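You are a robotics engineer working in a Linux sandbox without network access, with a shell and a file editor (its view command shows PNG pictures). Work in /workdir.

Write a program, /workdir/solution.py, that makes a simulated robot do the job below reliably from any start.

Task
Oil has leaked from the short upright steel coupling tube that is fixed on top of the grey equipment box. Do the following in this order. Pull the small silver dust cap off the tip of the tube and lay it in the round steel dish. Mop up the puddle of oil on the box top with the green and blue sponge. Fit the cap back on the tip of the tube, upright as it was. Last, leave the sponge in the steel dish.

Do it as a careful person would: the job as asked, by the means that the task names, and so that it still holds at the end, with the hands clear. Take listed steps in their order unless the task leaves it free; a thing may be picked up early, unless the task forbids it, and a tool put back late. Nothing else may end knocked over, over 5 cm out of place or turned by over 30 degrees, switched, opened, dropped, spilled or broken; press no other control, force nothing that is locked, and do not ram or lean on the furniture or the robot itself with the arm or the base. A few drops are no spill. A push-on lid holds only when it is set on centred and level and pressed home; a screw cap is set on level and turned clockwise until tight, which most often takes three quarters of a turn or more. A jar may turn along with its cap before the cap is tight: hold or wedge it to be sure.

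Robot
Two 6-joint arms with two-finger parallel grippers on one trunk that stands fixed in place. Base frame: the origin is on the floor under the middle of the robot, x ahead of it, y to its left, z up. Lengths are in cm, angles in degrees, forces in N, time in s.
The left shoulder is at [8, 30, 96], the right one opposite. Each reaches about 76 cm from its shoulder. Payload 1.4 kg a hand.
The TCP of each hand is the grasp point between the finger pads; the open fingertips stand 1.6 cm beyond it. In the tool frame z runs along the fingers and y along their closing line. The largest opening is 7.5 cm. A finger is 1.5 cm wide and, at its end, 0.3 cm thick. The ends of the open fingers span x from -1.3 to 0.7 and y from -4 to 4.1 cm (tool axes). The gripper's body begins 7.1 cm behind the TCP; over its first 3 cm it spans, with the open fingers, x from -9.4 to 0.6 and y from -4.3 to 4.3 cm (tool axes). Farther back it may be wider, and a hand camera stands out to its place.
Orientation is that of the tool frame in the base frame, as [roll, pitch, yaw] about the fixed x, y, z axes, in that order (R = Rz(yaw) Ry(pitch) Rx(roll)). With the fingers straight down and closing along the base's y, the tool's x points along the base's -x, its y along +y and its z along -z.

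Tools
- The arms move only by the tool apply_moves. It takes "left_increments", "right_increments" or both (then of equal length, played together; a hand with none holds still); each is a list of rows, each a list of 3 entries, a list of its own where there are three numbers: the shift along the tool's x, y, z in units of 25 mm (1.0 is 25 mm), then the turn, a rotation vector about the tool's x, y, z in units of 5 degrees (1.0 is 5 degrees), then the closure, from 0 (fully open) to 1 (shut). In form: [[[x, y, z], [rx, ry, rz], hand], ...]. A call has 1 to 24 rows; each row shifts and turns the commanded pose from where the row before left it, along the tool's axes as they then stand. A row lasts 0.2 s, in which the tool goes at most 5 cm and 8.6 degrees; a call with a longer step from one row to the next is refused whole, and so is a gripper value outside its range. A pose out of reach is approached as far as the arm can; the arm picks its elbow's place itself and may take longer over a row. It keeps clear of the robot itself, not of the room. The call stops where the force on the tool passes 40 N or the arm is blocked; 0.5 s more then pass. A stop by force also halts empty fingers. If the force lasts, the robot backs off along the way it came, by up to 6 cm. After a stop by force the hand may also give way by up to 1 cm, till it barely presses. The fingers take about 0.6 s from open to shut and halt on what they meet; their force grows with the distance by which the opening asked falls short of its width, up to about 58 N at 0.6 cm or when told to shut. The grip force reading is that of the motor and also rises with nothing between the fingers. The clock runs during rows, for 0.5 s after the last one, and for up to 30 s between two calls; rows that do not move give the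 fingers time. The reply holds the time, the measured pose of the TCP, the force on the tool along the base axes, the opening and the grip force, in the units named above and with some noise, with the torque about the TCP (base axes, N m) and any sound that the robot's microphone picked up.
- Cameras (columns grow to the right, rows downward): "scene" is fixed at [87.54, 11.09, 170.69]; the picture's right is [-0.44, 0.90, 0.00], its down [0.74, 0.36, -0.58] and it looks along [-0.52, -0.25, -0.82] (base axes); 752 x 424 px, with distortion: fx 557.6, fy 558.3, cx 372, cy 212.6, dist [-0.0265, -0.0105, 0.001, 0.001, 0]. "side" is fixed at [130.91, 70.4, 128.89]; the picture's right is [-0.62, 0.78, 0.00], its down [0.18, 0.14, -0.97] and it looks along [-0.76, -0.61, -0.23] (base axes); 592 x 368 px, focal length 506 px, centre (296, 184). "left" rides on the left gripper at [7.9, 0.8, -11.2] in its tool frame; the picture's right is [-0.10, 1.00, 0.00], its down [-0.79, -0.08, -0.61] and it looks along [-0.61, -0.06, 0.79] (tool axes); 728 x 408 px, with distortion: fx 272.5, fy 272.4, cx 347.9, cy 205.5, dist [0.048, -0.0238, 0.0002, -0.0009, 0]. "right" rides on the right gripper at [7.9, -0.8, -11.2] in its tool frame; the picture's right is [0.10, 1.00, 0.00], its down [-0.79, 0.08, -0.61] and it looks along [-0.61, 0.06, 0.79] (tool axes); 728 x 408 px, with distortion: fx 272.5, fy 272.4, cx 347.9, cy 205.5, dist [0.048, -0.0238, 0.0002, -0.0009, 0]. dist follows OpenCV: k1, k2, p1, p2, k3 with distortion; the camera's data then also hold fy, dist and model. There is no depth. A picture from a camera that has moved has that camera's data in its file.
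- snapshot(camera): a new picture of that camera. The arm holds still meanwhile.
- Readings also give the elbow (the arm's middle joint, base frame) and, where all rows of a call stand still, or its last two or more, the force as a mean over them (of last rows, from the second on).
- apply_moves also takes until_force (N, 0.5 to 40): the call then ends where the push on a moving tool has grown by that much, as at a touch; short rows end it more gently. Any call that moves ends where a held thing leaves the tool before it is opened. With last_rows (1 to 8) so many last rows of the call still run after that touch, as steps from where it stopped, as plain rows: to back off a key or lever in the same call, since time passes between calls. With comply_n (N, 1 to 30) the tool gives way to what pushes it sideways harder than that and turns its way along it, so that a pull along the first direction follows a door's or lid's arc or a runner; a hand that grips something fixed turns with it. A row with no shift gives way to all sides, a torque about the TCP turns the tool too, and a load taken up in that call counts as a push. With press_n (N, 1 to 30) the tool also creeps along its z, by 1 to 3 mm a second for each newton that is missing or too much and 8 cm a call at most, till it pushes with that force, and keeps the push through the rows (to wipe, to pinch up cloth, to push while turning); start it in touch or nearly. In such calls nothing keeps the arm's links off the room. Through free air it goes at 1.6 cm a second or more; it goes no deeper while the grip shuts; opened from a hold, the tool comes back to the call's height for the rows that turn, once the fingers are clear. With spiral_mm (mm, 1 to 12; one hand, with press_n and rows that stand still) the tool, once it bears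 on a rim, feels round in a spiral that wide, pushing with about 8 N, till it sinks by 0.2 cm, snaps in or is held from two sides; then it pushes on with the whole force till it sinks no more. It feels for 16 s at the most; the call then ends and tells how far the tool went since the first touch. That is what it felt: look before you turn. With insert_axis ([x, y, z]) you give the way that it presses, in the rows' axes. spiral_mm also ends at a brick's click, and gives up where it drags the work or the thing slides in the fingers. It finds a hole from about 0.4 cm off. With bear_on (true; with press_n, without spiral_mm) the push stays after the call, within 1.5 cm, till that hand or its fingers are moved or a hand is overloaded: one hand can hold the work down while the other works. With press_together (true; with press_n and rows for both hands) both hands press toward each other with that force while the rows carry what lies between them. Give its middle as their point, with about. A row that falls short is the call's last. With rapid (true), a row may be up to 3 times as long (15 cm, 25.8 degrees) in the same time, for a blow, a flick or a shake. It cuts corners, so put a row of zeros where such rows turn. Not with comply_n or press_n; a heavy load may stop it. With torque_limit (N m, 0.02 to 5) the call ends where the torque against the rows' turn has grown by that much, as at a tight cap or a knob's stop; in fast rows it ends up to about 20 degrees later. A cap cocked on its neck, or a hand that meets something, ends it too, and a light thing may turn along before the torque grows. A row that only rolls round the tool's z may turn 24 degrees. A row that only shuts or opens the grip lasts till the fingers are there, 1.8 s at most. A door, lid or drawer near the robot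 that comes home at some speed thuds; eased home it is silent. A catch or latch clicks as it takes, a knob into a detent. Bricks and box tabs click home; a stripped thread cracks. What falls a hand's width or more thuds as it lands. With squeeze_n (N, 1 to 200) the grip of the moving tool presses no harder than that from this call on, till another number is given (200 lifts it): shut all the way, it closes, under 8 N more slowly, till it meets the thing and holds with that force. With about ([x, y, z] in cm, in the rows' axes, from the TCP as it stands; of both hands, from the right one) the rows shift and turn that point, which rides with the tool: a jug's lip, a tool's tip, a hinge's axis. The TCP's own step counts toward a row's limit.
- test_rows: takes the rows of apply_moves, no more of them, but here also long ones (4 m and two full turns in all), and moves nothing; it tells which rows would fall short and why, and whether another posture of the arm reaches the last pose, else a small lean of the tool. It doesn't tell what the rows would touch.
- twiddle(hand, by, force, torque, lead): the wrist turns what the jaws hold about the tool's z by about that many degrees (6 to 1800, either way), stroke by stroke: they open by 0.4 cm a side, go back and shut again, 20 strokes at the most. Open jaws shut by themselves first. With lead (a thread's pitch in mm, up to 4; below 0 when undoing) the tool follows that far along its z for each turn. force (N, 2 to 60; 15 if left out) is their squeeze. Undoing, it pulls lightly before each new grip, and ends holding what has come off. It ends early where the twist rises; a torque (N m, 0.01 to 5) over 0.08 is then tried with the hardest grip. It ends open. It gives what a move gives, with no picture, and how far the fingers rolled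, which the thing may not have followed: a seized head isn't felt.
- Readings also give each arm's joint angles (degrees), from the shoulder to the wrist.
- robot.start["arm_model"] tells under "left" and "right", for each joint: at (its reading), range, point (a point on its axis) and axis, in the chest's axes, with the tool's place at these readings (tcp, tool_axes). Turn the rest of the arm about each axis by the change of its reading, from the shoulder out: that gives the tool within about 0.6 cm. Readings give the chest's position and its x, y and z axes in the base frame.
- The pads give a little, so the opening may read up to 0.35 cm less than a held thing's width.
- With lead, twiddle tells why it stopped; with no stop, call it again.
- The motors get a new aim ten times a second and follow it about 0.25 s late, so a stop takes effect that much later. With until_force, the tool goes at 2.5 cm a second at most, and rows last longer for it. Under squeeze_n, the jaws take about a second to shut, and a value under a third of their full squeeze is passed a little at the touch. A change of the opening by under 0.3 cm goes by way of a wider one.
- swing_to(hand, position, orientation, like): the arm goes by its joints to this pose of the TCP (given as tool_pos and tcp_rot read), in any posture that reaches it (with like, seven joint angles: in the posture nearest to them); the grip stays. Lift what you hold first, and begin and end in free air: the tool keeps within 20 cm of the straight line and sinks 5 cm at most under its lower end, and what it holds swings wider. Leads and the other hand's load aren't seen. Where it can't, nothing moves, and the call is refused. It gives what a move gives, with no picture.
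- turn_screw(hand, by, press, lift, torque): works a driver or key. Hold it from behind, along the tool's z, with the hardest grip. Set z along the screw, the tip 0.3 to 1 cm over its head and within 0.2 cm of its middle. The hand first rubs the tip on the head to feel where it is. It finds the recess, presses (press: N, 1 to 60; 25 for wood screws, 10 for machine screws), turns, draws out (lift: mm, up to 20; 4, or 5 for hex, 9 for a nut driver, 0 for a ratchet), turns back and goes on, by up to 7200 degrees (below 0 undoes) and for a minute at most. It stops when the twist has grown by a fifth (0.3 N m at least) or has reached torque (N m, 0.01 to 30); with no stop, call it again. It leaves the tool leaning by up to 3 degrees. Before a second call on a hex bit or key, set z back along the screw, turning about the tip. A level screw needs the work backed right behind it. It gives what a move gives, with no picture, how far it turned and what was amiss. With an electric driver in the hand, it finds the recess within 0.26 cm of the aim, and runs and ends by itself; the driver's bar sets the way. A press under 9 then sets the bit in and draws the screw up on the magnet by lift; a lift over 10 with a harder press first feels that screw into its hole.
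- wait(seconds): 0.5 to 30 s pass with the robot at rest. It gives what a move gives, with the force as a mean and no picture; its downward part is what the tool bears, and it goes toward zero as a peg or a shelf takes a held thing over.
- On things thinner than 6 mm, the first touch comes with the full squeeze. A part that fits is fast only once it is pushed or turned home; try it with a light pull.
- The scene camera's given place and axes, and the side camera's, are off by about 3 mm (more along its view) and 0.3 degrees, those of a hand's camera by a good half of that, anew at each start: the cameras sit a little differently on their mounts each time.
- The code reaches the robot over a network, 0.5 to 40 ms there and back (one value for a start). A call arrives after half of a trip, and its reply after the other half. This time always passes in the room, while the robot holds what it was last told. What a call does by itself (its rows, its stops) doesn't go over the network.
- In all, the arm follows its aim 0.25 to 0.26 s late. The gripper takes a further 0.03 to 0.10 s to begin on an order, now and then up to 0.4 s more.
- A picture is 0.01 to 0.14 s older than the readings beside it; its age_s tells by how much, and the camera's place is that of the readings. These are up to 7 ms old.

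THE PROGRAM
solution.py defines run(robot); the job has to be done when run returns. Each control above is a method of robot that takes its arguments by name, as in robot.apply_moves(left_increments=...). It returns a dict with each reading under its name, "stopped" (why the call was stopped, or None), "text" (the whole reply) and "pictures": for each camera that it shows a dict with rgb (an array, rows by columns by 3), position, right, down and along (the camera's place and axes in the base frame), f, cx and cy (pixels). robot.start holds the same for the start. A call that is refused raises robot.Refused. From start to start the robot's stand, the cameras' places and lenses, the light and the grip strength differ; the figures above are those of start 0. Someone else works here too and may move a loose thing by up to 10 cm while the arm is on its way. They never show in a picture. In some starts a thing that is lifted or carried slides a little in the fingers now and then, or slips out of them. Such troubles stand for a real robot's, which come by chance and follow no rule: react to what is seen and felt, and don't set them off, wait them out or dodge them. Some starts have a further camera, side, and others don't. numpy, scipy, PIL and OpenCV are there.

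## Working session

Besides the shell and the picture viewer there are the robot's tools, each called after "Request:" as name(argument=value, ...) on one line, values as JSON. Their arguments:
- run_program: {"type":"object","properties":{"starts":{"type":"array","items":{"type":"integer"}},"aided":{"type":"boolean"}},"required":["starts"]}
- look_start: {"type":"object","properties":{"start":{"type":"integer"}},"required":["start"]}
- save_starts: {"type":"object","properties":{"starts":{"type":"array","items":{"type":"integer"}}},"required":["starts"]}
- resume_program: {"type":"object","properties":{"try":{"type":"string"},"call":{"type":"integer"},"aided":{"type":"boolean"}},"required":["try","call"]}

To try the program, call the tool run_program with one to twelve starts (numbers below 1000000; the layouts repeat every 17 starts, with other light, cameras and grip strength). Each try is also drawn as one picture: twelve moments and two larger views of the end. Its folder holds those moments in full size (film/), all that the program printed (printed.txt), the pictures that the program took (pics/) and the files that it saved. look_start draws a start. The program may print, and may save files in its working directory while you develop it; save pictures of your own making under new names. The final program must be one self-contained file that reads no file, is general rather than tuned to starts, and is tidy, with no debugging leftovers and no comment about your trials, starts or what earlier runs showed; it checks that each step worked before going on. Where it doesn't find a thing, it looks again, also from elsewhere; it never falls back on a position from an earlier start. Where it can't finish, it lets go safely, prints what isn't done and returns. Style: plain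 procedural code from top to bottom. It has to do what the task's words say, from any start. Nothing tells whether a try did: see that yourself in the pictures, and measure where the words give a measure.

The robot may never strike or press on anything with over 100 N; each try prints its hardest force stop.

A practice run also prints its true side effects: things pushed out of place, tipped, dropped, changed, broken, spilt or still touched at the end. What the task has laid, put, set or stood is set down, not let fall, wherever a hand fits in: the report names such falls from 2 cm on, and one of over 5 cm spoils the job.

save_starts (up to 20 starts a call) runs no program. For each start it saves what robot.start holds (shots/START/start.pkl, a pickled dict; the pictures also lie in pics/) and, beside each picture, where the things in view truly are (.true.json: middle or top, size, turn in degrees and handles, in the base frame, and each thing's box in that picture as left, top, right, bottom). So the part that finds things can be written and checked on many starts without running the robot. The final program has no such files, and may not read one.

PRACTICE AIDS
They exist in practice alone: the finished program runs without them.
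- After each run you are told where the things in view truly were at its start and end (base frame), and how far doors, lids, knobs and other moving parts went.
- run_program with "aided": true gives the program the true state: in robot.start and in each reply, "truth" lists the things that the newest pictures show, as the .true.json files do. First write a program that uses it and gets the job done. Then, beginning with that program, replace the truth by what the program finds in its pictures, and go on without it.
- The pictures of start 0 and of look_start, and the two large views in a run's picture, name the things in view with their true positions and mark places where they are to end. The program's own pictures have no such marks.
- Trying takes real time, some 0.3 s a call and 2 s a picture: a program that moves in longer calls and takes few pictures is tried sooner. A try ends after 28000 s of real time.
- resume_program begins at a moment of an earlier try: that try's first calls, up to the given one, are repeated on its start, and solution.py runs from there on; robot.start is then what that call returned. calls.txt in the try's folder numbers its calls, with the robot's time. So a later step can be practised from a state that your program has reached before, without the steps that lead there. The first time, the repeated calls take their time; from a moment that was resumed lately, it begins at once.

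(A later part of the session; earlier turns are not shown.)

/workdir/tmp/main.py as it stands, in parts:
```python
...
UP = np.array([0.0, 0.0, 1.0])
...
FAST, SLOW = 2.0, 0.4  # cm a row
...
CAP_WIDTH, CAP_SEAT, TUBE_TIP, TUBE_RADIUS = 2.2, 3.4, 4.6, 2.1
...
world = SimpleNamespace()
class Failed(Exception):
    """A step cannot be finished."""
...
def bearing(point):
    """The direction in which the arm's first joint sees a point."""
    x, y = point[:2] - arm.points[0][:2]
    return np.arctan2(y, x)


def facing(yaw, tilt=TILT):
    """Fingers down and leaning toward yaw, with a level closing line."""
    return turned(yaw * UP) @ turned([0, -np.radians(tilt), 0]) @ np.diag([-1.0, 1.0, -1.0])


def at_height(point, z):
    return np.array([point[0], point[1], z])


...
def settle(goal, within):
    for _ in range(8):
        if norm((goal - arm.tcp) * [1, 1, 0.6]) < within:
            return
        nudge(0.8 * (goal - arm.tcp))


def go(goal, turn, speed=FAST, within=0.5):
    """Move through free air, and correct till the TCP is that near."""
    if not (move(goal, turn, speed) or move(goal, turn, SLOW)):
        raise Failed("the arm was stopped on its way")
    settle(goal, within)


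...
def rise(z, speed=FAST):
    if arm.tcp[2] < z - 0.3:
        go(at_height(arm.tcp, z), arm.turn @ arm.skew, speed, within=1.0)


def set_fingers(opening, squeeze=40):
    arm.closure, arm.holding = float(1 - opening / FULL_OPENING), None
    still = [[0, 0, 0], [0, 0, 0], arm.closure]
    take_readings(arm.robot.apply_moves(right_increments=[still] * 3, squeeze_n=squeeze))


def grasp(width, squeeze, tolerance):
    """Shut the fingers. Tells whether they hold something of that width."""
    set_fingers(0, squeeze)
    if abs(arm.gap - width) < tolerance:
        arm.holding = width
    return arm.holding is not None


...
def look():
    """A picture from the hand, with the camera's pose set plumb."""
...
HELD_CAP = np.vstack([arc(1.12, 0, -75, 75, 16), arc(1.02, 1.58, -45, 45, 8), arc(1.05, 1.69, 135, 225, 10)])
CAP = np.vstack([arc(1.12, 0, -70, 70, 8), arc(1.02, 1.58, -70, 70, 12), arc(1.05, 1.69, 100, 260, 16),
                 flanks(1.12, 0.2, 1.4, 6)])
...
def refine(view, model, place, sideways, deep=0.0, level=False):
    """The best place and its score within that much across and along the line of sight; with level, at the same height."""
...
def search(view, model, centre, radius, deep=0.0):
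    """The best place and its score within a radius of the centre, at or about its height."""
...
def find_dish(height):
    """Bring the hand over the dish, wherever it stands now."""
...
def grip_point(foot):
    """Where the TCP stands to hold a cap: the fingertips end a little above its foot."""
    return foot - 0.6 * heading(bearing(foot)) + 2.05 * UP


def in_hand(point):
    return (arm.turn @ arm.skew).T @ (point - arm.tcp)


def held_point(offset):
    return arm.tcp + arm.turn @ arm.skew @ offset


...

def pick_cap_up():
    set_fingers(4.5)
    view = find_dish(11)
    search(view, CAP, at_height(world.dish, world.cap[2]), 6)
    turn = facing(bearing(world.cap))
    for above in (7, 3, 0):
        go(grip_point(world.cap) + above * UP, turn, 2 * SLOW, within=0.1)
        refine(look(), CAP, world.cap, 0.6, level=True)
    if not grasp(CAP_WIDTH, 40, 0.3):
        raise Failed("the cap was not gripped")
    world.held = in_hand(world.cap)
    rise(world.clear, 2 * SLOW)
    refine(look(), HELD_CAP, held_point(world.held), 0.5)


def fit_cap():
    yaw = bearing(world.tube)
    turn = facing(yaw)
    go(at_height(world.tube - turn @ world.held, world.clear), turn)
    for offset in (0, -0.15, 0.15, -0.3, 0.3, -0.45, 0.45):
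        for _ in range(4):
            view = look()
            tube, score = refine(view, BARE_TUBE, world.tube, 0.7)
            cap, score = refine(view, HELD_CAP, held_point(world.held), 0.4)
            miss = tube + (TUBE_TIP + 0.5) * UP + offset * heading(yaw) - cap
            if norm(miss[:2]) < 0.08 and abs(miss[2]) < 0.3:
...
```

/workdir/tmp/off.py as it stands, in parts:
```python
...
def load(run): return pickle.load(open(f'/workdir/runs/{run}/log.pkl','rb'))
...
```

View /workdir/tmp/m.png

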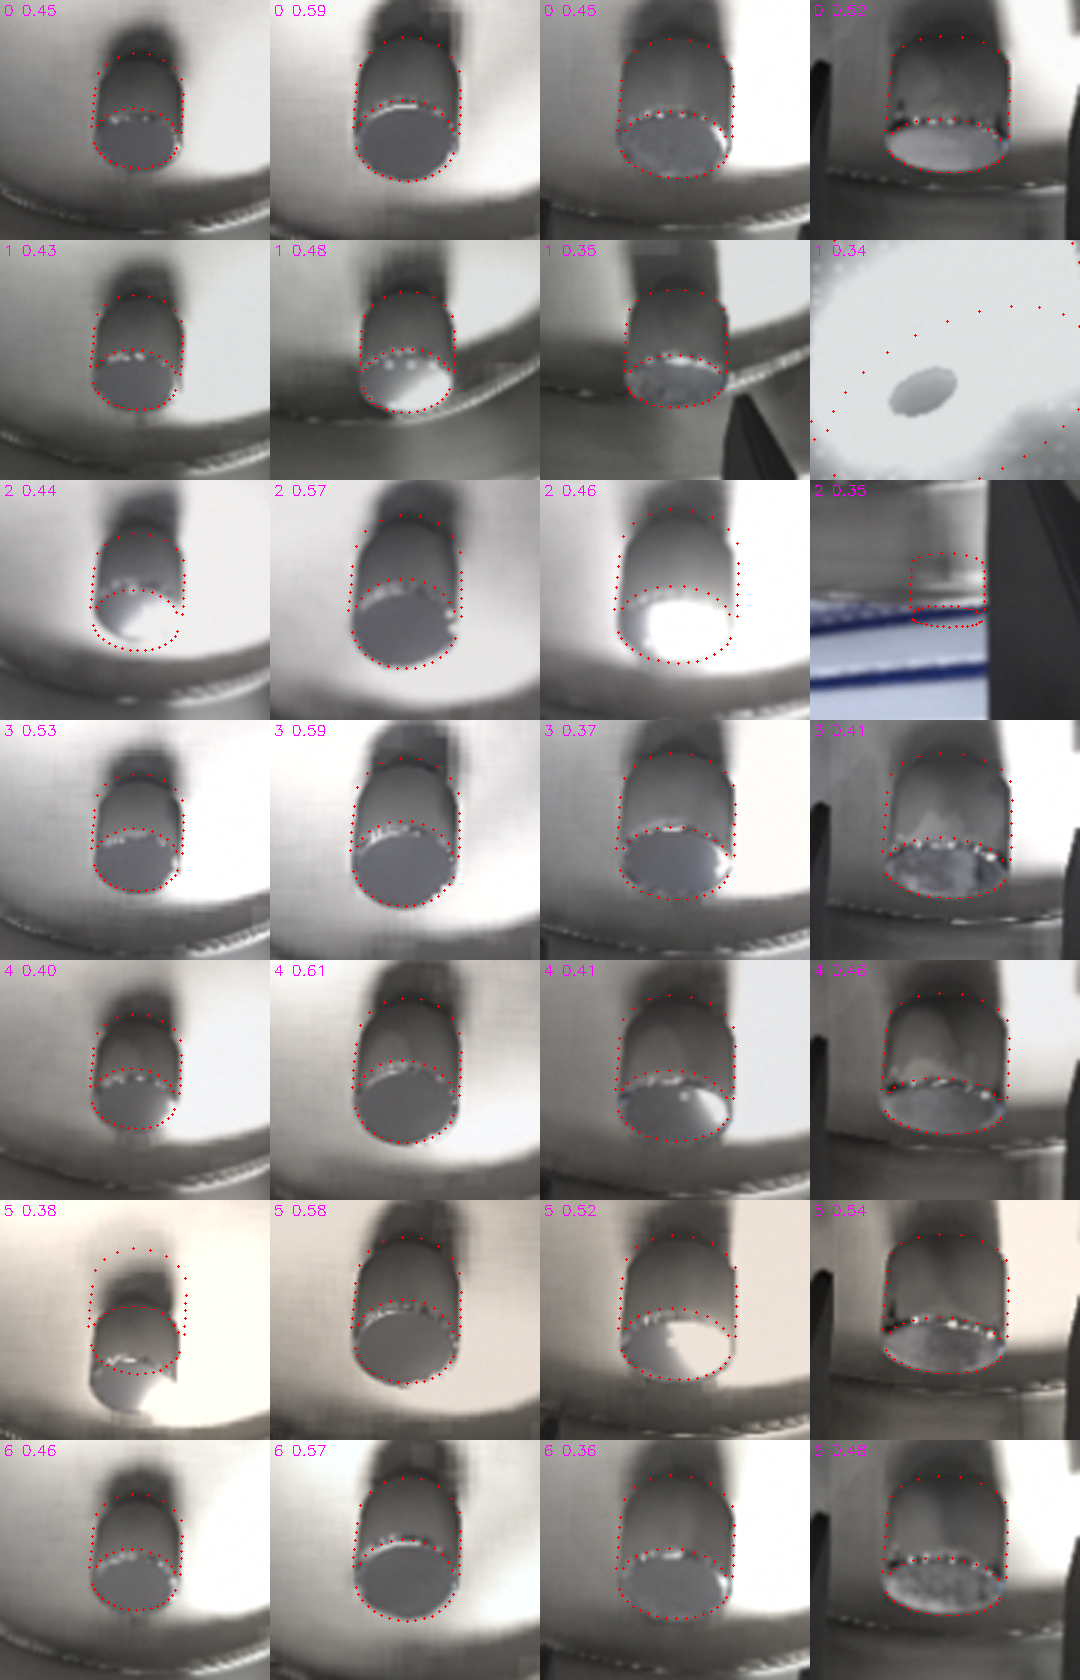

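```bash
cd /workdir && python - <<'E'
import re
s=open('tmp/main.py').read()
a=s.index('def pick_cap_up():'); b=s.index('def fit_cap():')
s=s[:a]+'''def pick_cap_up():
    set_fingers(4.5)
    for _ in range(6):
        view = find_dish(11)
        floor = at_height(world.dish, world.cap[2])
        world.cap, score = search(view, CAP, floor, 5.5)
        for above, radius, needed in ((7, 5.5, 0.4), (3, 0.8, 0.25), (0, 0.5, 0.22)):
            turn = facing(bearing(world.cap))
            go(grip_point(world.cap) + above * UP, turn, 2 * SLOW, within=0.1 + 0.05 * above)
            cap, score = search(look(), CAP, world.cap, radius)
            if score < needed:
                break
            world.cap = cap
        else:
            settle(grip_point(world.cap), 0.15)
            if grasp(CAP_WIDTH, 40, 0.3):
                world.held = in_hand(world.cap)
                rise(world.clear, 2 * SLOW)
                refine(look(), HELD_CAP, held_point(world.held), 0.5)
                return
            set_fingers(4.5)
    raise Failed("the cap was not gripped")


'''+s[b:]
open('tmp/main.py','w').write(s)
E
cat tmp/main.py tmp/dev.py > solution.py
cat > tmp/jumps.py <<'E'
# list sudden changes of the true things that the arm didn't cause, and in-hand slides
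import sys,pickle,numpy as np
from scipy.spatial.transform import Rotation as Ro
np.set_printoptions(precision=1,suppress=True)
for run in sys.argv[1:]:
    C=pickle.load(open(run+'/calls.pkl','rb')); prev={}; out=[]
    for c in C:
        r=c['r']; p=np.array(r['right_tool_pos']); R=Ro.from_euler('xyz',r['right_tcp_rot'],degrees=True).as_matrix(); gap=r['right_finger_gap']
        for o in r.get('truth') or []:
            if o['name'] not in('coupling dust cap','sponge','steel parts dish'): continue
            x=np.array(o['centre']); h=R.T@(x-p); held=np.linalg.norm(h)<3.5 and r['right_finger_force']>2 and gap>1
            if o['name'] in prev:
                x0,h0,held0,o0=prev[o['name']]
                if held and held0:
                    if np.linalg.norm(h-h0)>0.45: out.append(f"#{c['n']} {o['name'][-4:]} slid {h-h0} tilt {o0.get('tilt')}>{o.get('tilt')}")
                elif np.linalg.norm(x-x0)>0.5: out.append(f"#{c['n']} {o['name'][-4:]} {'LOST' if held0 else 'moved'} {x0}>{x} tilt {o.get('tilt')} yaw {o.get('yaw',o.get('turn'))} tcp {p}")
            prev[o['name']]=x,h,held,o
    print(run,*out,sep='\n   ')
E
python tmp/jumps.py runs/010_start*; python - <<'E'
import pickle
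C=pickle.load(open('/workdir/runs/010_start1/calls.pkl','rb'))
print([o for o in C[70]['r']['truth'] if o['name'] in('coupling dust cap','sponge')])
E
```

```text
runs/010_start1
   #29 dish slid [-0.4 -0.1 -0.9] tilt 0>0
   #57 onge slid [-0.1 -0.4  0.3] tilt None>None
   #59 onge slid [ 0.1 -0.3 -0.3] tilt None>None
   #63 onge slid [ 0.1 -0.5 -0.3] tilt None>None
   #66 onge slid [0.2 0.2 0.4] tilt None>None
   #86  cap moved [43.3  4.9 88.8]>[43.9  7.9 88.8] tilt 0 yaw 41.0 tcp [43.1  4.9 96.9]
runs/010_start2
   #23  cap slid [ 0.4 -0.   0.4] tilt 0>12
   #26  cap slid [ 0.1 -0.7 -0. ] tilt 1>1
   #67 onge slid [ 0.  -0.5 -0.3] tilt None>None
   #71 onge slid [-0.3 -0.3  0.1] tilt None>None
   #101  cap slid [-0.2  0.6 -0.1] tilt 0>0
   #156  cap slid [ 0.5 -0.2  0.3] tilt 0>0
   #179 onge slid [ 0.4 -0.3 -0. ] tilt None>None
   #183 dish slid [-0.2  0.  -0.7] tilt 0>0
runs/010_start3
   #25  cap slid [-0.3 -0.5 -0.1] tilt 1>0
   #31 dish slid [-0.2 -0.  -0.6] tilt 0>0
   #70 onge slid [-0.2 -0.4 -0.2] tilt None>None
   #102  cap slid [0.2 0.4 0.1] tilt 0>0
   #116  cap slid [ 0.5 -0.1  0.3] tilt 0>0
   #139 dish slid [-0.4  0.  -0.9] tilt 0>0
runs/010_start4
   #28 dish slid [-0.4 -0.  -0.9] tilt 0>0
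   #59 onge slid [-0.1 -0.4 -0.3] tilt None>None
   #63 onge slid [-0.  -0.4 -0.2] tilt None>None
   #101  cap slid [ 0.1 -0.1 -0.4] tilt 1>1
   #150 dish slid [-0.4 -0.  -1.3] tilt 0>0
runs/010_start5
   #23  cap slid [-0.1  0.6  0.4] tilt 0>1
   #29 dish slid [-0.2 -0.  -0.9] tilt 0>0
   #64 onge slid [ 0.2 -0.4 -0.2] tilt None>None
   #105  cap slid [ 0.  -0.4 -0.5] tilt 0>0
   #154 onge slid [-0.4 -0.   0.4] tilt None>None
   #157 dish slid [-0.3 -0.  -1. ] tilt 0>0
runs/010_start6
   #32 dish slid [-0.4 -0.1 -0.8] tilt 0>0
   #66 onge slid [ 0.1 -0.5 -0.2] tilt None>None
   #121  cap slid [0.4 0.2 0.2] tilt 0>0
   #144 dish slid [-0.3  0.  -0.9] tilt 0>0
[{'name': 'coupling dust cap', 'centre': [43.9, 7.9, 88.8], 'size': [2.3, 2.2, 1.7], 'yaw': 41.0, 'tilt': 0, 'foot_top_z': [88.0, 89.7]}, {'name': 'sponge', 'centre': [42.8, -9.8, 88.2], 'corners': [[47.3, -6.8, 89.5], [38.3, -6.8, 89.5], [38.3, -12.8, 89.5], [47.2, -12.8, 89.5]], 'top_z': 89.8}]
```

Request:
run_program(starts=[7,8,9,10,11,12,13,14,15,16], aided=true)

```text
start 7: the program ran to its end; ended at 247 s after 157 calls; force stops 0; side effects: none; picture: runs/011_start7/film.png
truly, at the start (base frame, cm): coupling dust cap middle [55.0, -26.5, 90.9], turned 0.0 degrees; parts dish top [43.4, 5.0, 88.0], turned 0.0 degrees; sponge middle [42.4, -10.0, 88.2]; round locating nest middle [38.0, 31.0, 90.7], turned 0.0 degrees; sealed kit pack middle [54.3, 30.5, 87.9], turned 0.0 degrees; sealed kit pack middle [54.5, 30.5, 90.6], turned 1.0 degrees; antenna middle [55.3, -31.7, 70.0], turned to 0.0 degrees (shut 0.0, open 180.0); pendant stop button middle [31.1, -8.0, 80.3], slid to 0.0 (shut 0.0, open 0.5); emergency stop button middle [68.7, -32.7, 74.9], slid to 0.0 (shut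 0.0, open 0.6); steel parts dish middle [43.4, 5.0, 88.7], turned 0.0 degrees; blue reset button middle [68.8, -30.6, 68.7], slid to -0.0 (shut 0.0, open 0.3); oblong locating nest middle [71.9, 31.5, 90.7], turned 1.0 degrees; cordless control pendant middle [30.8, 1.0, 67.5], turned -90.0 degrees
truly, at the end (base frame, cm): coupling dust cap middle [55.0, -26.5, 90.9], turned 0.0 degrees; parts dish top [43.4, 5.0, 88.0], turned 0.0 degrees; sponge middle [43.9, 5.3, 89.6]; steel parts dish middle [43.4, 5.0, 88.7], turned 0.0 degrees; round locating nest middle [38.0, 31.0, 90.7], turned 0.0 degrees; sealed kit pack middle [54.5, 30.5, 90.6], turned 1.0 degrees; pendant stop button middle [31.1, -8.0, 80.3], slid to 0.0 (shut 0.0, open 0.5); pendant power switch middle [31.1, 10.0, 79.5], turned to 90.0 degrees (shut 0.0, open 90.0); sealed kit pack middle [54.3, 30.5, 87.9], turned 0.0 degrees; cordless control pendant middle [30.8, 1.0, 67.5], turned -90.0 degrees; oblong locating nest middle [71.9, 31.5, 90.7], turned 1.0 degrees
truly, parts that move: antenna turns from 0 (shut) to 180 (open) degrees: 0 at the start, 0 to 0 on the way, 0 at the end; pendant stop button slides from 0 (shut) to 5 (open) mm: 0 at the start, 0 to 0 on the way, 0 at the end; emergency stop button slides from 0 (shut) to 6 (open) mm: 0 at the start, 0 to 0 on the way, 0 at the end; blue reset button slides from 0 (shut) to 3 (open) mm: -0 at the start, -0 to -0 on the way, -0 at the end; pendant power switch turns from 0 (shut) to 90 (open) degrees: 90 at the start, 90 to 90 on the way, 90 at the end
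calls 157 t 247.1 cpu 6 sounds [(22, 'pop'), (122, 'snap')] stops []

start 8: the program ran to its end; ended at 243 s after 145 calls; force stops 0; side effects: none; picture: runs/011_start8/film.png
truly, at the start (base frame, cm): coupling dust cap middle [55.0, -21.5, 90.9], turned 0.0 degrees; parts dish top [43.4, 10.0, 88.0], turned 0.0 degrees; sponge middle [42.4, -5.0, 88.2]; pendant power switch middle [31.1, 15.0, 79.5], turned to 90.0 degrees (shut 0.0, open 90.0); round locating nest middle [38.0, 36.0, 90.7], turned 0.0 degrees; steel parts dish middle [43.4, 10.0, 88.7], turned 0.0 degrees; antenna middle [55.3, -26.7, 70.0], turned to 0.0 degrees (shut 0.0, open 180.0); sealed kit pack middle [54.3, 35.5, 87.9], turned 0.0 degrees; sealed kit pack middle [54.5, 35.5, 90.6], turned 1.0 degrees; cordless control pendant middle [30.8, 6.0, 67.5], turned -90.0 degrees; pendant stop button middle [31.1, -3.0, 80.3], slid to 0.0 (shut 0.0, open 0.5); emergency stop button middle [68.7, -27.7, 74.9], slid to 0.0 (shut 0.0, open 0.6); blue reset button middle [68.8, -25.6, 68.7], slid to -0.0 (shut 0.0, open 0.3); oblong locating nest middle [71.9, 36.5, 90.7], turned 1.0 degrees
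truly, at the end (base frame, cm): coupling dust cap middle [55.0, -21.5, 90.9], turned 0.0 degrees; parts dish top [43.4, 10.0, 88.0], turned 0.0 degrees; sponge middle [43.6, 10.6, 89.6]; steel parts dish middle [43.4, 10.0, 88.7], turned 0.0 degrees; round locating nest middle [38.0, 36.0, 90.7], turned 0.0 degrees; pendant stop button middle [31.1, -3.0, 80.3], slid to 0.0 (shut 0.0, open 0.5); pendant power switch middle [31.1, 15.0, 79.5], turned to 90.0 degrees (shut 0.0, open 90.0); sealed kit pack middle [54.5, 35.5, 90.6], turned 1.0 degrees; sealed kit pack middle [54.3, 35.5, 87.9], turned 0.0 degrees; cordless control pendant middle [30.8, 6.0, 67.5], turned -90.0 degrees; oblong locating nest middle [71.9, 36.5, 90.7], turned 1.0 degrees
truly, parts that move: pendant power switch turns from 0 (shut) to 90 (open) degrees: 90 at the start, 90 to 90 on the way, 90 at the end; antenna turns from 0 (shut) to 180 (open) degrees: 0 at the start, 0 to 0 on the way, 0 at the end; pendant stop button slides from 0 (shut) to 5 (open) mm: 0 at the start, 0 to 0 on the way, 0 at the end; emergency stop button slides from 0 (shut) to 6 (open) mm: 0 at the start, 0 to 0 on the way, 0 at the end; blue reset button slides from 0 (shut) to 3 (open) mm: -0 at the start, -0 to -0 on the way, -0 at the end
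calls 145 t 243.1 cpu 6 sounds [(22, 'pop'), (113, 'snap')] stops []

start 9: the program ran to its end; ended at 156 s after 97 calls; force stops 0; side effects: none; picture: runs/011_start9/film.png
truly, at the start (base frame, cm): coupling dust cap middle [60.0, -26.5, 90.9], turned 0.0 degrees; parts dish top [48.4, 5.0, 88.0], turned 0.0 degrees; sponge middle [47.4, -10.0, 88.2]; round locating nest middle [43.0, 31.0, 90.7], turned 0.0 degrees; pendant power switch middle [36.1, 10.0, 79.5], turned to 90.0 degrees (shut 0.0, open 90.0); pendant stop button middle [36.1, -8.0, 80.3], slid to 0.0 (shut 0.0, open 0.5); antenna middle [60.3, -31.7, 70.0], turned to 0.0 degrees (shut 0.0, open 180.0); sealed kit pack middle [59.3, 30.5, 87.9], turned 0.0 degrees; sealed kit pack middle [59.5, 30.5, 90.6], turned 1.0 degrees; steel parts dish middle [48.4, 5.0, 88.7], turned 0.0 degrees; cordless control pendant middle [35.8, 1.0, 67.5], turned -90.0 degrees; emergency stop button middle [73.7, -32.7, 74.9], slid to 0.0 (shut 0.0, open 0.6); blue reset button middle [73.8, -30.6, 68.7], slid to -0.0 (shut 0.0, open 0.3)
truly, at the end (base frame, cm): coupling dust cap middle [50.8, 3.7, 88.8], turned 42.0 degrees; parts dish top [48.4, 5.0, 88.0], turned 0.0 degrees; sponge middle [47.5, -9.9, 88.2]; steel parts dish middle [48.4, 5.0, 88.7], turned 0.0 degrees; pendant power switch middle [36.1, 10.0, 79.5], turned to 90.0 degrees (shut 0.0, open 90.0); round locating nest middle [43.0, 31.0, 90.7], turned 0.0 degrees; pendant stop button middle [36.1, -8.0, 80.3], slid to 0.0 (shut 0.0, open 0.5); cordless control pendant middle [35.8, 1.0, 67.5], turned -90.0 degrees; sealed kit pack middle [59.5, 30.5, 90.6], turned 1.0 degrees; sealed kit pack middle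 [59.3, 30.5, 87.9], turned 0.0 degrees; oblong locating nest middle [76.9, 31.5, 90.7], turned 1.0 degrees
truly, parts that move: pendant power switch turns from 0 (shut) to 90 (open) degrees: 90 at the start, 90 to 90 on the way, 90 at the end; pendant stop button slides from 0 (shut) to 5 (open) mm: 0 at the start, 0 to 0 on the way, 0 at the end; antenna turns from 0 (shut) to 180 (open) degrees: 0 at the start, 0 to 0 on the way, 0 at the end; emergency stop button slides from 0 (shut) to 6 (open) mm: 0 at the start, 0 to 0 on the way, 0 at the end; blue reset button slides from 0 (shut) to 3 (open) mm: -0 at the start, -0 to -0 on the way, -0 at the end
Not done: Failed('a place is out of reach')
calls 97 t 156.0 cpu 5 sounds [(21, 'pop')] stops []

start 10: the program ran to its end; ended at 236 s after 142 calls; force stops 0; side effects: none; picture: runs/011_start10/film.png
truly, at the start (base frame, cm): coupling dust cap middle [55.0, -26.5, 90.9], turned 0.0 degrees; parts dish top [43.4, 5.0, 88.0], turned 0.0 degrees; sponge middle [42.4, -10.0, 88.2]; round locating nest middle [38.0, 31.0, 90.7], turned 0.0 degrees; sealed kit pack middle [54.3, 30.5, 87.9], turned 0.0 degrees; sealed kit pack middle [54.5, 30.5, 90.6], turned 1.0 degrees; antenna middle [55.3, -31.7, 70.0], turned to 0.0 degrees (shut 0.0, open 180.0); pendant stop button middle [31.1, -8.0, 80.3], slid to 0.0 (shut 0.0, open 0.5); emergency stop button middle [68.7, -32.7, 74.9], slid to 0.0 (shut 0.0, open 0.6); blue reset button middle [68.8, -30.6, 68.7], slid to -0.0 (shut 0.0, open 0.3); steel parts dish middle [43.4, 5.0, 88.7], turned 0.0 degrees; oblong locating nest middle [71.9, 31.5, 90.7], turned 1.0 degrees; cordless control pendant middle [30.8, 1.0, 67.5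], turned -90.0 degrees; equipment box isolator middle [78.3, -18.5, 69.0], turned to 90.0 degrees (shut 0.0, open 90.0)
truly, at the end (base frame, cm): coupling dust cap middle [55.0, -26.5, 90.9], turned 1.0 degrees; parts dish top [43.4, 5.0, 88.0], turned 0.0 degrees; sponge middle [44.1, 5.2, 89.6]; steel parts dish middle [43.4, 5.0, 88.7], turned 0.0 degrees; round locating nest middle [38.0, 31.0, 90.7], turned 0.0 degrees; sealed kit pack middle [54.5, 30.5, 90.6], turned 1.0 degrees; pendant power switch middle [31.1, 10.0, 79.5], turned to 90.0 degrees (shut 0.0, open 90.0); sealed kit pack middle [54.3, 30.5, 87.9], turned 0.0 degrees; cordless control pendant middle [30.8, 1.0, 67.5], turned -90.0 degrees; oblong locating nest middle [71.9, 31.5, 90.7], turned 1.0 degrees
truly, parts that move: antenna turns from 0 (shut) to 180 (open) degrees: 0 at the start, 0 to 0 on the way, 0 at the end; pendant stop button slides from 0 (shut) to 5 (open) mm: 0 at the start, 0 to 0 on the way, 0 at the end; emergency stop button slides from 0 (shut) to 6 (open) mm: 0 at the start, 0 to 0 on the way, 0 at the end; blue reset button slides from 0 (shut) to 3 (open) mm: -0 at the start, -0 to -0 on the way, -0 at the end; equipment box isolator turns from 0 (shut) to 90 (open) degrees: 90 at the start, 90 to 90 on the way, 90 at the end; pendant power switch turns from 0 (shut) to 90 (open) degrees: 90 at the start, 90 to 90 on the way, 90 at the end
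calls 142 t 235.6 cpu 6 sounds [(21, 'pop'), (110, 'snap')] stops []

start 11: the program ran to its end; ended at 167 s after 99 calls; force stops 0; side effects: none; picture: runs/011_start11/film.png
truly, at the start (base frame, cm): coupling dust cap middle [55.0, -21.5, 90.9], turned 0.0 degrees; parts dish top [43.4, 10.0, 88.0], turned 0.0 degrees; sponge middle [42.4, -5.0, 88.2]; pendant power switch middle [31.1, 15.0, 79.5], turned to 90.0 degrees (shut 0.0, open 90.0); round locating nest middle [38.0, 36.0, 90.7], turned 0.0 degrees; steel parts dish middle [43.4, 10.0, 88.7], turned 0.0 degrees; antenna middle [55.3, -26.7, 70.0], turned to 0.0 degrees (shut 0.0, open 180.0); sealed kit pack middle [54.3, 35.5, 87.9], turned 0.0 degrees; sealed kit pack middle [54.5, 35.5, 90.6], turned 1.0 degrees; cordless control pendant middle [30.8, 6.0, 67.5], turned -90.0 degrees; pendant stop button middle [31.1, -3.0, 80.3], slid to 0.0 (shut 0.0, open 0.5); emergency stop button middle [68.7, -27.7, 74.9], slid to 0.0 (shut 0.0, open 0.6); blue reset button middle [68.8, -25.6, 68.7], slid to -0.0 (shut 0.0, open 0.3); oblong locating nest middle [71.9, 36.5, 90.7], turned 1.0 degrees
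truly, at the end (base frame, cm): coupling dust cap middle [45.6, 12.2, 88.8], turned 39.0 degrees; parts dish top [43.4, 10.0, 88.0], turned 0.0 degrees; sponge middle [42.6, -4.9, 88.2]; steel parts dish middle [43.4, 10.0, 88.7], turned 0.0 degrees; round locating nest middle [38.0, 36.0, 90.7], turned 0.0 degrees; pendant power switch middle [31.1, 15.0, 79.5], turned to 90.0 degrees (shut 0.0, open 90.0); pendant stop button middle [31.1, -3.0, 80.3], slid to 0.0 (shut 0.0, open 0.5); sealed kit pack middle [54.5, 35.5, 90.6], turned 1.0 degrees; sealed kit pack middle [54.3, 35.5, 87.9], turned 0.0 degrees; cordless control pendant middle [30.8, 6.0, 67.5], turned -90.0 degrees; oblong locating nest middle [71.9, 36.5, 90.7], turned 1.0 degrees
truly, parts that move: pendant power switch turns from 0 (shut) to 90 (open) degrees: 90 at the start, 90 to 90 on the way, 90 at the end; antenna turns from 0 (shut) to 180 (open) degrees: 0 at the start, 0 to 0 on the way, 0 at the end; pendant stop button slides from 0 (shut) to 5 (open) mm: 0 at the start, 0 to 0 on the way, 0 at the end; emergency stop button slides from 0 (shut) to 6 (open) mm: 0 at the start, 0 to 0 on the way, 0 at the end; blue reset button slides from 0 (shut) to 3 (open) mm: -0 at the start, -0 to -0 on the way, -0 at the end
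Not done: Failed('a place is out of reach')
calls 99 t 166.6 cpu 5 sounds [(22, 'pop')] stops []

start 12: the program ran to its end; ended at 249 s after 145 calls; force stops 0; side effects: none; picture: runs/011_start12/film.png
truly, at the start (base frame, cm): coupling dust cap middle [55.0, -21.5, 90.9], turned 0.0 degrees; parts dish top [43.4, 10.0, 88.0], turned 0.0 degrees; sponge middle [42.4, -5.0, 88.2]; pendant power switch middle [31.1, 15.0, 79.5], turned to 90.0 degrees (shut 0.0, open 90.0); round locating nest middle [38.0, 36.0, 90.7], turned 0.0 degrees; steel parts dish middle [43.4, 10.0, 88.7], turned 0.0 degrees; antenna middle [55.3, -26.7, 70.0], turned to 0.0 degrees (shut 0.0, open 180.0); sealed kit pack middle [54.3, 35.5, 87.9], turned 0.0 degrees; sealed kit pack middle [54.5, 35.5, 90.6], turned 1.0 degrees; cordless control pendant middle [30.8, 6.0, 67.5], turned -90.0 degrees; pendant stop button middle [31.1, -3.0, 80.3], slid to 0.0 (shut 0.0, open 0.5); emergency stop button middle [68.7, -27.7, 74.9], slid to 0.0 (shut 0.0, open 0.6); blue reset button middle [68.8, -25.6, 68.7], slid to -0.0 (shut 0.0, open 0.3); oblong locating nest middle [71.9, 36.5, 90.7], turned 1.0 degrees
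truly, at the end (base frame, cm): coupling dust cap middle [55.0, -21.5, 90.9], turned 1.0 degrees; parts dish top [43.4, 10.0, 88.0], turned 0.0 degrees; sponge middle [43.8, 9.9, 89.6]; steel parts dish middle [43.4, 10.0, 88.7], turned 0.0 degrees; round locating nest middle [38.0, 36.0, 90.7], turned 0.0 degrees; pendant stop button middle [31.1, -3.0, 80.3], slid to 0.0 (shut 0.0, open 0.5); pendant power switch middle [31.1, 15.0, 79.5], turned to 90.0 degrees (shut 0.0, open 90.0); sealed kit pack middle [54.5, 35.5, 90.6], turned 1.0 degrees; sealed kit pack middle [54.3, 35.5, 87.9], turned 0.0 degrees; cordless control pendant middle [30.8, 6.0, 67.5], turned -90.0 degrees; oblong locating nest middle [71.9, 36.5, 90.7], turned 1.0 degrees
truly, parts that move: pendant power switch turns from 0 (shut) to 90 (open) degrees: 90 at the start, 90 to 90 on the way, 90 at the end; antenna turns from 0 (shut) to 180 (open) degrees: 0 at the start, 0 to 0 on the way, 0 at the end; pendant stop button slides from 0 (shut) to 5 (open) mm: 0 at the start, 0 to 0 on the way, 0 at the end; emergency stop button slides from 0 (shut) to 6 (open) mm: 0 at the start, 0 to 0 on the way, 0 at the end; blue reset button slides from 0 (shut) to 3 (open) mm: -0 at the start, -0 to -0 on the way, -0 at the end
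calls 145 t 249.4 cpu 6 sounds [(22, 'pop'), (113, 'snap')] stops []

start 13: the program ran to its end; ended at 247 s after 152 calls; force stops 0; side effects: none; picture: runs/011_start13/film.png
truly, at the start (base frame, cm): coupling dust cap middle [55.0, -21.5, 90.9], turned 0.0 degrees; parts dish top [43.4, 10.0, 88.0], turned 0.0 degrees; sponge middle [42.4, -5.0, 88.2]; pendant power switch middle [31.1, 15.0, 79.5], turned to 90.0 degrees (shut 0.0, open 90.0); round locating nest middle [38.0, 36.0, 90.7], turned 0.0 degrees; steel parts dish middle [43.4, 10.0, 88.7], turned 0.0 degrees; antenna middle [55.3, -26.7, 70.0], turned to 0.0 degrees (shut 0.0, open 180.0); sealed kit pack middle [54.3, 35.5, 87.9], turned 0.0 degrees; sealed kit pack middle [54.5, 35.5, 90.6], turned 1.0 degrees; cordless control pendant middle [30.8, 6.0, 67.5], turned -90.0 degrees; pendant stop button middle [31.1, -3.0, 80.3], slid to 0.0 (shut 0.0, open 0.5); emergency stop button middle [68.7, -27.7, 74.9], slid to 0.0 (shut 0.0, open 0.6); blue reset button middle [68.8, -25.6, 68.7], slid to -0.0 (shut 0.0, open 0.3); oblong locating nest middle [71.9, 36.5, 90.7], turned 1.0 degrees
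truly, at the end (base frame, cm): coupling dust cap middle [55.0, -21.5, 90.9], turned 0.0 degrees; parts dish top [43.4, 10.0, 88.0], turned 0.0 degrees; sponge middle [43.8, 10.2, 89.6]; steel parts dish middle [43.4, 10.0, 88.7], turned 0.0 degrees; round locating nest middle [38.0, 36.0, 90.7], turned 0.0 degrees; pendant stop button middle [31.1, -3.0, 80.3], slid to 0.0 (shut 0.0, open 0.5); pendant power switch middle [31.1, 15.0, 79.5], turned to 90.0 degrees (shut 0.0, open 90.0); sealed kit pack middle [54.5, 35.5, 90.6], turned 1.0 degrees; sealed kit pack middle [54.3, 35.5, 87.9], turned 0.0 degrees; cordless control pendant middle [30.8, 6.0, 67.5], turned -90.0 degrees; oblong locating nest middle [71.9, 36.5, 90.7], turned 1.0 degrees
truly, parts that move: pendant power switch turns from 0 (shut) to 90 (open) degrees: 90 at the start, 90 to 90 on the way, 90 at the end; antenna turns from 0 (shut) to 180 (open) degrees: 0 at the start, 0 to 0 on the way, 0 at the end; pendant stop button slides from 0 (shut) to 5 (open) mm: 0 at the start, 0 to 0 on the way, 0 at the end; emergency stop button slides from 0 (shut) to 6 (open) mm: 0 at the start, 0 to 0 on the way, 0 at the end; blue reset button slides from 0 (shut) to 3 (open) mm: -0 at the start, -0 to -0 on the way, -0 at the end
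calls 152 t 246.7 cpu 6 sounds [(20, 'pop'), (120, 'snap')] stops []

start 14: the program ran to its end; ended at 247 s after 149 calls; force stops 0; side effects: none; picture: runs/011_start14/film.png
truly, at the start (base frame, cm): coupling dust cap middle [55.0, -21.5, 90.9], turned 0.0 degrees; parts dish top [43.4, 10.0, 88.0], turned 0.0 degrees; sponge middle [42.4, -5.0, 88.2]; pendant power switch middle [31.1, 15.0, 79.5], turned to 90.0 degrees (shut 0.0, open 90.0); round locating nest middle [38.0, 36.0, 90.7], turned 0.0 degrees; steel parts dish middle [43.4, 10.0, 88.7], turned 0.0 degrees; antenna middle [55.3, -26.7, 70.0], turned to 0.0 degrees (shut 0.0, open 180.0); sealed kit pack middle [54.3, 35.5, 87.9], turned 0.0 degrees; sealed kit pack middle [54.5, 35.5, 90.6], turned 1.0 degrees; cordless control pendant middle [30.8, 6.0, 67.5], turned -90.0 degrees; pendant stop button middle [31.1, -3.0, 80.3], slid to 0.0 (shut 0.0, open 0.5); emergency stop button middle [68.7, -27.7, 74.9], slid to 0.0 (shut 0.0, open 0.6); blue reset button middle [68.8, -25.6, 68.7], slid to -0.0 (shut 0.0, open 0.3); oblong locating nest middle [71.9, 36.5, 90.7], turned 1.0 degrees
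truly, at the end (base frame, cm): coupling dust cap middle [55.0, -21.5, 90.9], turned 0.0 degrees; parts dish top [43.4, 10.0, 88.0], turned 0.0 degrees; sponge middle [43.7, 10.2, 89.6]; steel parts dish middle [43.4, 10.0, 88.7], turned 0.0 degrees; round locating nest middle [38.0, 36.0, 90.7], turned 0.0 degrees; pendant stop button middle [31.1, -3.0, 80.3], slid to 0.0 (shut 0.0, open 0.5); pendant power switch middle [31.1, 15.0, 79.5], turned to 90.0 degrees (shut 0.0, open 90.0); sealed kit pack middle [54.5, 35.5, 90.6], turned 1.0 degrees; sealed kit pack middle [54.3, 35.5, 87.9], turned 0.0 degrees; cordless control pendant middle [30.8, 6.0, 67.5], turned -90.0 degrees; oblong locating nest middle [71.9, 36.5, 90.7], turned 1.0 degrees
truly, parts that move: pendant power switch turns from 0 (shut) to 90 (open) degrees: 90 at the start, 90 to 90 on the way, 90 at the end; antenna turns from 0 (shut) to 180 (open) degrees: 0 at the start, 0 to 0 on the way, 0 at the end; pendant stop button slides from 0 (shut) to 5 (open) mm: 0 at the start, 0 to 0 on the way, 0 at the end; emergency stop button slides from 0 (shut) to 6 (open) mm: 0 at the start, 0 to 0 on the way, 0 at the end; blue reset button slides from 0 (shut) to 3 (open) mm: -0 at the start, -0 to -0 on the way, -0 at the end
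calls 149 t 246.9 cpu 6 sounds [(23, 'pop'), (117, 'snap')] stops []

start 15: the program ran to its end; ended at 251 s after 153 calls; force stops 0; side effects: none; picture: runs/011_start15/film.png
truly, at the start (base frame, cm): coupling dust cap middle [55.0, -21.5, 90.9], turned 0.0 degrees; parts dish top [43.4, 10.0, 88.0], turned 0.0 degrees; sponge middle [42.4, -5.0, 88.2]; pendant power switch middle [31.1, 15.0, 79.5], turned to 90.0 degrees (shut 0.0, open 90.0); round locating nest middle [38.0, 36.0, 90.7], turned 0.0 degrees; steel parts dish middle [43.4, 10.0, 88.7], turned 0.0 degrees; antenna middle [55.3, -26.7, 70.0], turned to 0.0 degrees (shut 0.0, open 180.0); sealed kit pack middle [54.3, 35.5, 87.9], turned 0.0 degrees; sealed kit pack middle [54.5, 35.5, 90.6], turned 1.0 degrees; cordless control pendant middle [30.8, 6.0, 67.5], turned -90.0 degrees; pendant stop button middle [31.1, -3.0, 80.3], slid to 0.0 (shut 0.0, open 0.5); emergency stop button middle [68.7, -27.7, 74.9], slid to 0.0 (shut 0.0, open 0.6); blue reset button middle [68.8, -25.6, 68.7], slid to -0.0 (shut 0.0, open 0.3); oblong locating nest middle [71.9, 36.5, 90.7], turned 1.0 degrees
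truly, at the end (base frame, cm): coupling dust cap middle [55.0, -21.5, 90.9], turned -3.0 degrees; parts dish top [43.4, 10.0, 88.0], turned 0.0 degrees; sponge middle [43.5, 10.0, 89.6]; steel parts dish middle [43.4, 10.0, 88.7], turned 0.0 degrees; round locating nest middle [38.0, 36.0, 90.7], turned 0.0 degrees; pendant stop button middle [31.1, -3.0, 80.3], slid to 0.0 (shut 0.0, open 0.5); pendant power switch middle [31.1, 15.0, 79.5], turned to 90.0 degrees (shut 0.0, open 90.0); sealed kit pack middle [54.5, 35.5, 90.6], turned 1.0 degrees; sealed kit pack middle [54.3, 35.5, 87.9], turned 0.0 degrees; cordless control pendant middle [30.8, 6.0, 67.5], turned -90.0 degrees; oblong locating nest middle [71.9, 36.5, 90.7], turned 1.0 degrees
truly, parts that move: pendant power switch turns from 0 (shut) to 90 (open) degrees: 90 at the start, 90 to 90 on the way, 90 at the end; antenna turns from 0 (shut) to 180 (open) degrees: 0 at the start, 0 to 0 on the way, 0 at the end; pendant stop button slides from 0 (shut) to 5 (open) mm: 0 at the start, 0 to 0 on the way, 0 at the end; emergency stop button slides from 0 (shut) to 6 (open) mm: 0 at the start, 0 to 0 on the way, 0 at the end; blue reset button slides from 0 (shut) to 3 (open) mm: -0 at the start, -0 to -0 on the way, -0 at the end
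calls 153 t 251.1 cpu 6 sounds [(23, 'pop'), (121, 'snap')] stops []

start 16: the program ran to its end; ended at 311 s after 220 calls; force stops 0; side effects: none; picture: runs/011_start16/film.png
truly, at the start (base frame, cm): coupling dust cap middle [55.0, -21.5, 90.9], turned 0.0 degrees; parts dish top [43.4, 10.0, 88.0], turned 0.0 degrees; sponge middle [42.4, -5.0, 88.2]; pendant power switch middle [31.1, 15.0, 79.5], turned to 90.0 degrees (shut 0.0, open 90.0); round locating nest middle [38.0, 36.0, 90.7], turned 0.0 degrees; steel parts dish middle [43.4, 10.0, 88.7], turned 0.0 degrees; antenna middle [55.3, -26.7, 70.0], turned to 0.0 degrees (shut 0.0, open 180.0); sealed kit pack middle [54.3, 35.5, 87.9], turned 0.0 degrees; sealed kit pack middle [54.5, 35.5, 90.6], turned 1.0 degrees; cordless control pendant middle [30.8, 6.0, 67.5], turned -90.0 degrees; pendant stop button middle [31.1, -3.0, 80.3], slid to 0.0 (shut 0.0, open 0.5); emergency stop button middle [68.7, -27.7, 74.9], slid to 0.0 (shut 0.0, open 0.6); blue reset button middle [68.8, -25.6, 68.7], slid to -0.0 (shut 0.0, open 0.3); oblong locating nest middle [71.9, 36.5, 90.7], turned 1.0 degrees
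truly, at the end (base frame, cm): coupling dust cap middle [54.9, -21.5, 91.0], turned 8.0 degrees; parts dish top [43.4, 10.0, 88.0], turned 0.0 degrees; sponge middle [43.8, 10.1, 89.6]; steel parts dish middle [43.4, 10.0, 88.7], turned 0.0 degrees; round locating nest middle [38.0, 36.0, 90.7], turned 0.0 degrees; pendant stop button middle [31.1, -3.0, 80.3], slid to 0.0 (shut 0.0, open 0.5); pendant power switch middle [31.1, 15.0, 79.5], turned to 90.0 degrees (shut 0.0, open 90.0); sealed kit pack middle [54.5, 35.5, 90.6], turned 1.0 degrees; sealed kit pack middle [54.3, 35.5, 87.9], turned 0.0 degrees; cordless control pendant middle [30.8, 6.0, 67.5], turned -90.0 degrees; oblong locating nest middle [71.9, 36.5, 90.7], turned 1.0 degrees
truly, parts that move: pendant power switch turns from 0 (shut) to 90 (open) degrees: 90 at the start, 90 to 90 on the way, 90 at the end; antenna turns from 0 (shut) to 180 (open) degrees: 0 at the start, 0 to 0 on the way, 0 at the end; pendant stop button slides from 0 (shut) to 5 (open) mm: 0 at the start, 0 to 0 on the way, 0 at the end; emergency stop button slides from 0 (shut) to 6 (open) mm: 0 at the start, 0 to 0 on the way, 0 at the end; blue reset button slides from 0 (shut) to 3 (open) mm: -0 at the start, -0 to -0 on the way, -0 at the end
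calls 220 t 310.7 cpu 7 sounds [(20, 'pop')] stops []
```

```bash
cd /workdir; for r in 9 11; do grep -A30 "== pick_cap_up" runs/011_start$r/trace.txt | cut -c1-170 | sed 's/ sponge\[.*//' | grep -v nudge; done; python tmp/jumps.py runs/011_start* | grep -v "slid \[[^]]*\] tilt [0-2N][a-z]*>[0-2N][a-z]*$"
```

```text
== pick_cap_up
      #86 t141.7 [49.71, -26.9, 96.78] [-177.3, 25.9, -175.0] gap 4.51/0.1  cap[48.2, 5.1, 88.8]/0
== find_dish
      #87 t147.0 [45.73, 1.87, 96.81] [-176.8, 25.8, -140.0] gap 4.51/0.0  cap[48.2, 5.1, 88.8]/0
    move [45.8   1.83 96.96]  err [-0.07  0.04 -0.15]
    shot 24 right find_dish<pick_cap_up
    search ['DISH'] -> ([48.78  4.47 86.53], 0.55)
    search ['CAP'] -> ([47.66  3.78 87.78], 0.39)
      #89 t149.5 [47.17, 3.42, 96.79] [-177.7, 26.3, -140.1] gap 4.51/0.0  cap[48.2, 5.1, 88.8]/0
    move [47.19  3.4  96.83]  err [-0.02  0.02 -0.04]
    shot 25 right pick_cap_up
    search ['CAP'] -> ([48.97  4.69 87.78], 0.51)
      #91 t152.4 [48.38, 4.45, 92.94] [-177.6, 26.6, -140.1] gap 4.51/0.0  cap[50.8, 3.7, 88.8]/0
    move [48.5   4.31 92.83]  err [-0.12  0.14  0.11]
    shot 26 right pick_cap_up
    search ['CAP'] -> ([49.59  4.69 87.78], 0.17)
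== find_dish
      #93 t153.8 [48.37, 4.45, 93.87] [-177.6, 26.2, -140.0] gap 4.51/0.0  cap[50.8, 3.7, 88.8]/0
    move [48.38  4.45 94.27]  err [-0.01  0.   -0.4 ]
      #94 t156.0 [45.67, 2.04, 96.7] [-177.9, 26.6, -140.1] gap 4.51/0.1  cap[50.8, 3.7, 88.8]/0
    move [45.67  1.96 96.96]  err [ 0.    0.08 -0.26]
    shot 27 right find_dish<pick_cap_up
    search ['DISH'] -> ([48.88  4.33 86.58], 0.55)
    search ['CAP'] -> ([51.52  3.35 87.78], 0.38)
    shot 28 right 
    shot 29 scene 
== pick_cap_up
      #87 t150.7 [45.44, -21.96, 97.7] [179.2, 30.9, -169.0] gap 4.46/0.1  cap[43.8, 9.9, 88.8]/0
== find_dish
      #88 t156.1 [40.72, 7.62, 97.96] [179.2, 31.3, -133.0] gap 4.46/0.2  cap[43.8, 9.9, 88.8]/0
      #89 t156.8 [40.72, 7.63, 97.97] [179.2, 31.3, -133.0] gap 4.46/0.0  cap[43.8, 9.9, 88.8]/0
    move [40.5   7.68 98.  ]  err [ 0.22 -0.05 -0.03]
    shot 23 right find_dish<pick_cap_up
    search ['DISH'] -> ([43.14 10.57 87.47], 0.54)
    search ['CAP'] -> ([43.67 10.59 88.73], 0.44)
      #91 t160.1 [43.43, 10.11, 97.8] [179.2, 32.0, -133.3] gap 4.46/0.0  cap[43.8, 9.9, 88.8]/0
    move [43.26 10.15 97.78]  err [ 0.17 -0.04  0.02]
    shot 24 right pick_cap_up
    search ['CAP'] -> ([43.63 10.36 88.73], 0.59)
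      #93 t162.8 [43.22, 10.03, 93.55] [178.8, 31.3, -133.4] gap 4.46/0.0  cap[45.6, 12.2, 88.8]/0
    move [43.23  9.92 93.78]  err [-0.01  0.11 -0.23]
    shot 25 right pick_cap_up
    search ['CAP'] -> ([43.32  9.41 88.73], 0.24)
== find_dish
      #95 t164.5 [43.35, 10.11, 95.58] [178.9, 31.3, -133.4] gap 4.46/0.1  cap[45.6, 12.2, 88.8]/0
    move [43.22 10.03 95.56]  err [0.13 0.08 0.02]
      #96 t166.6 [40.71, 7.68, 97.91] [178.9, 31.6, -133.1] gap 4.46/0.2  cap[45.6, 12.2, 88.8]/0
    move [40.44  7.62 98.  ]  err [ 0.27  0.06 -0.09]
    shot 26 right find_dish<pick_cap_up
    search ['DISH'] -> ([43.17 10.54 87.54], 0.54)
    search ['CAP'] -> ([45.58 12.93 88.73], 0.60)
    shot 27 right 
    shot 28 scene 
runs/011_start10
runs/011_start11
   #93  cap moved [43.8  9.9 88.8]>[45.6 12.2 88.8] tilt 0 yaw 39.0 tcp [43.2 10.  93.5]
runs/011_start12
runs/011_start13
runs/011_start14
runs/011_start15
   #92  cap moved [43.5  9.8 88.8]>[40.5 10.4 88.8] tilt 0 yaw 37.0 tcp [40.3  7.9 98.2]
runs/011_start16
   #193  cap LOST [ 55.  -21.5  91.6]>[ 54.9 -21.5  91. ] tilt 0 yaw 8.0 tcp [ 54.3 -21.6  92.8]
runs/011_start7
runs/011_start8
runs/011_start9
   #91  cap moved [48.2  5.1 88.8]>[50.8  3.7 88.8] tilt 0 yaw 42.0 tcp [48.4  4.5 92.9]
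```

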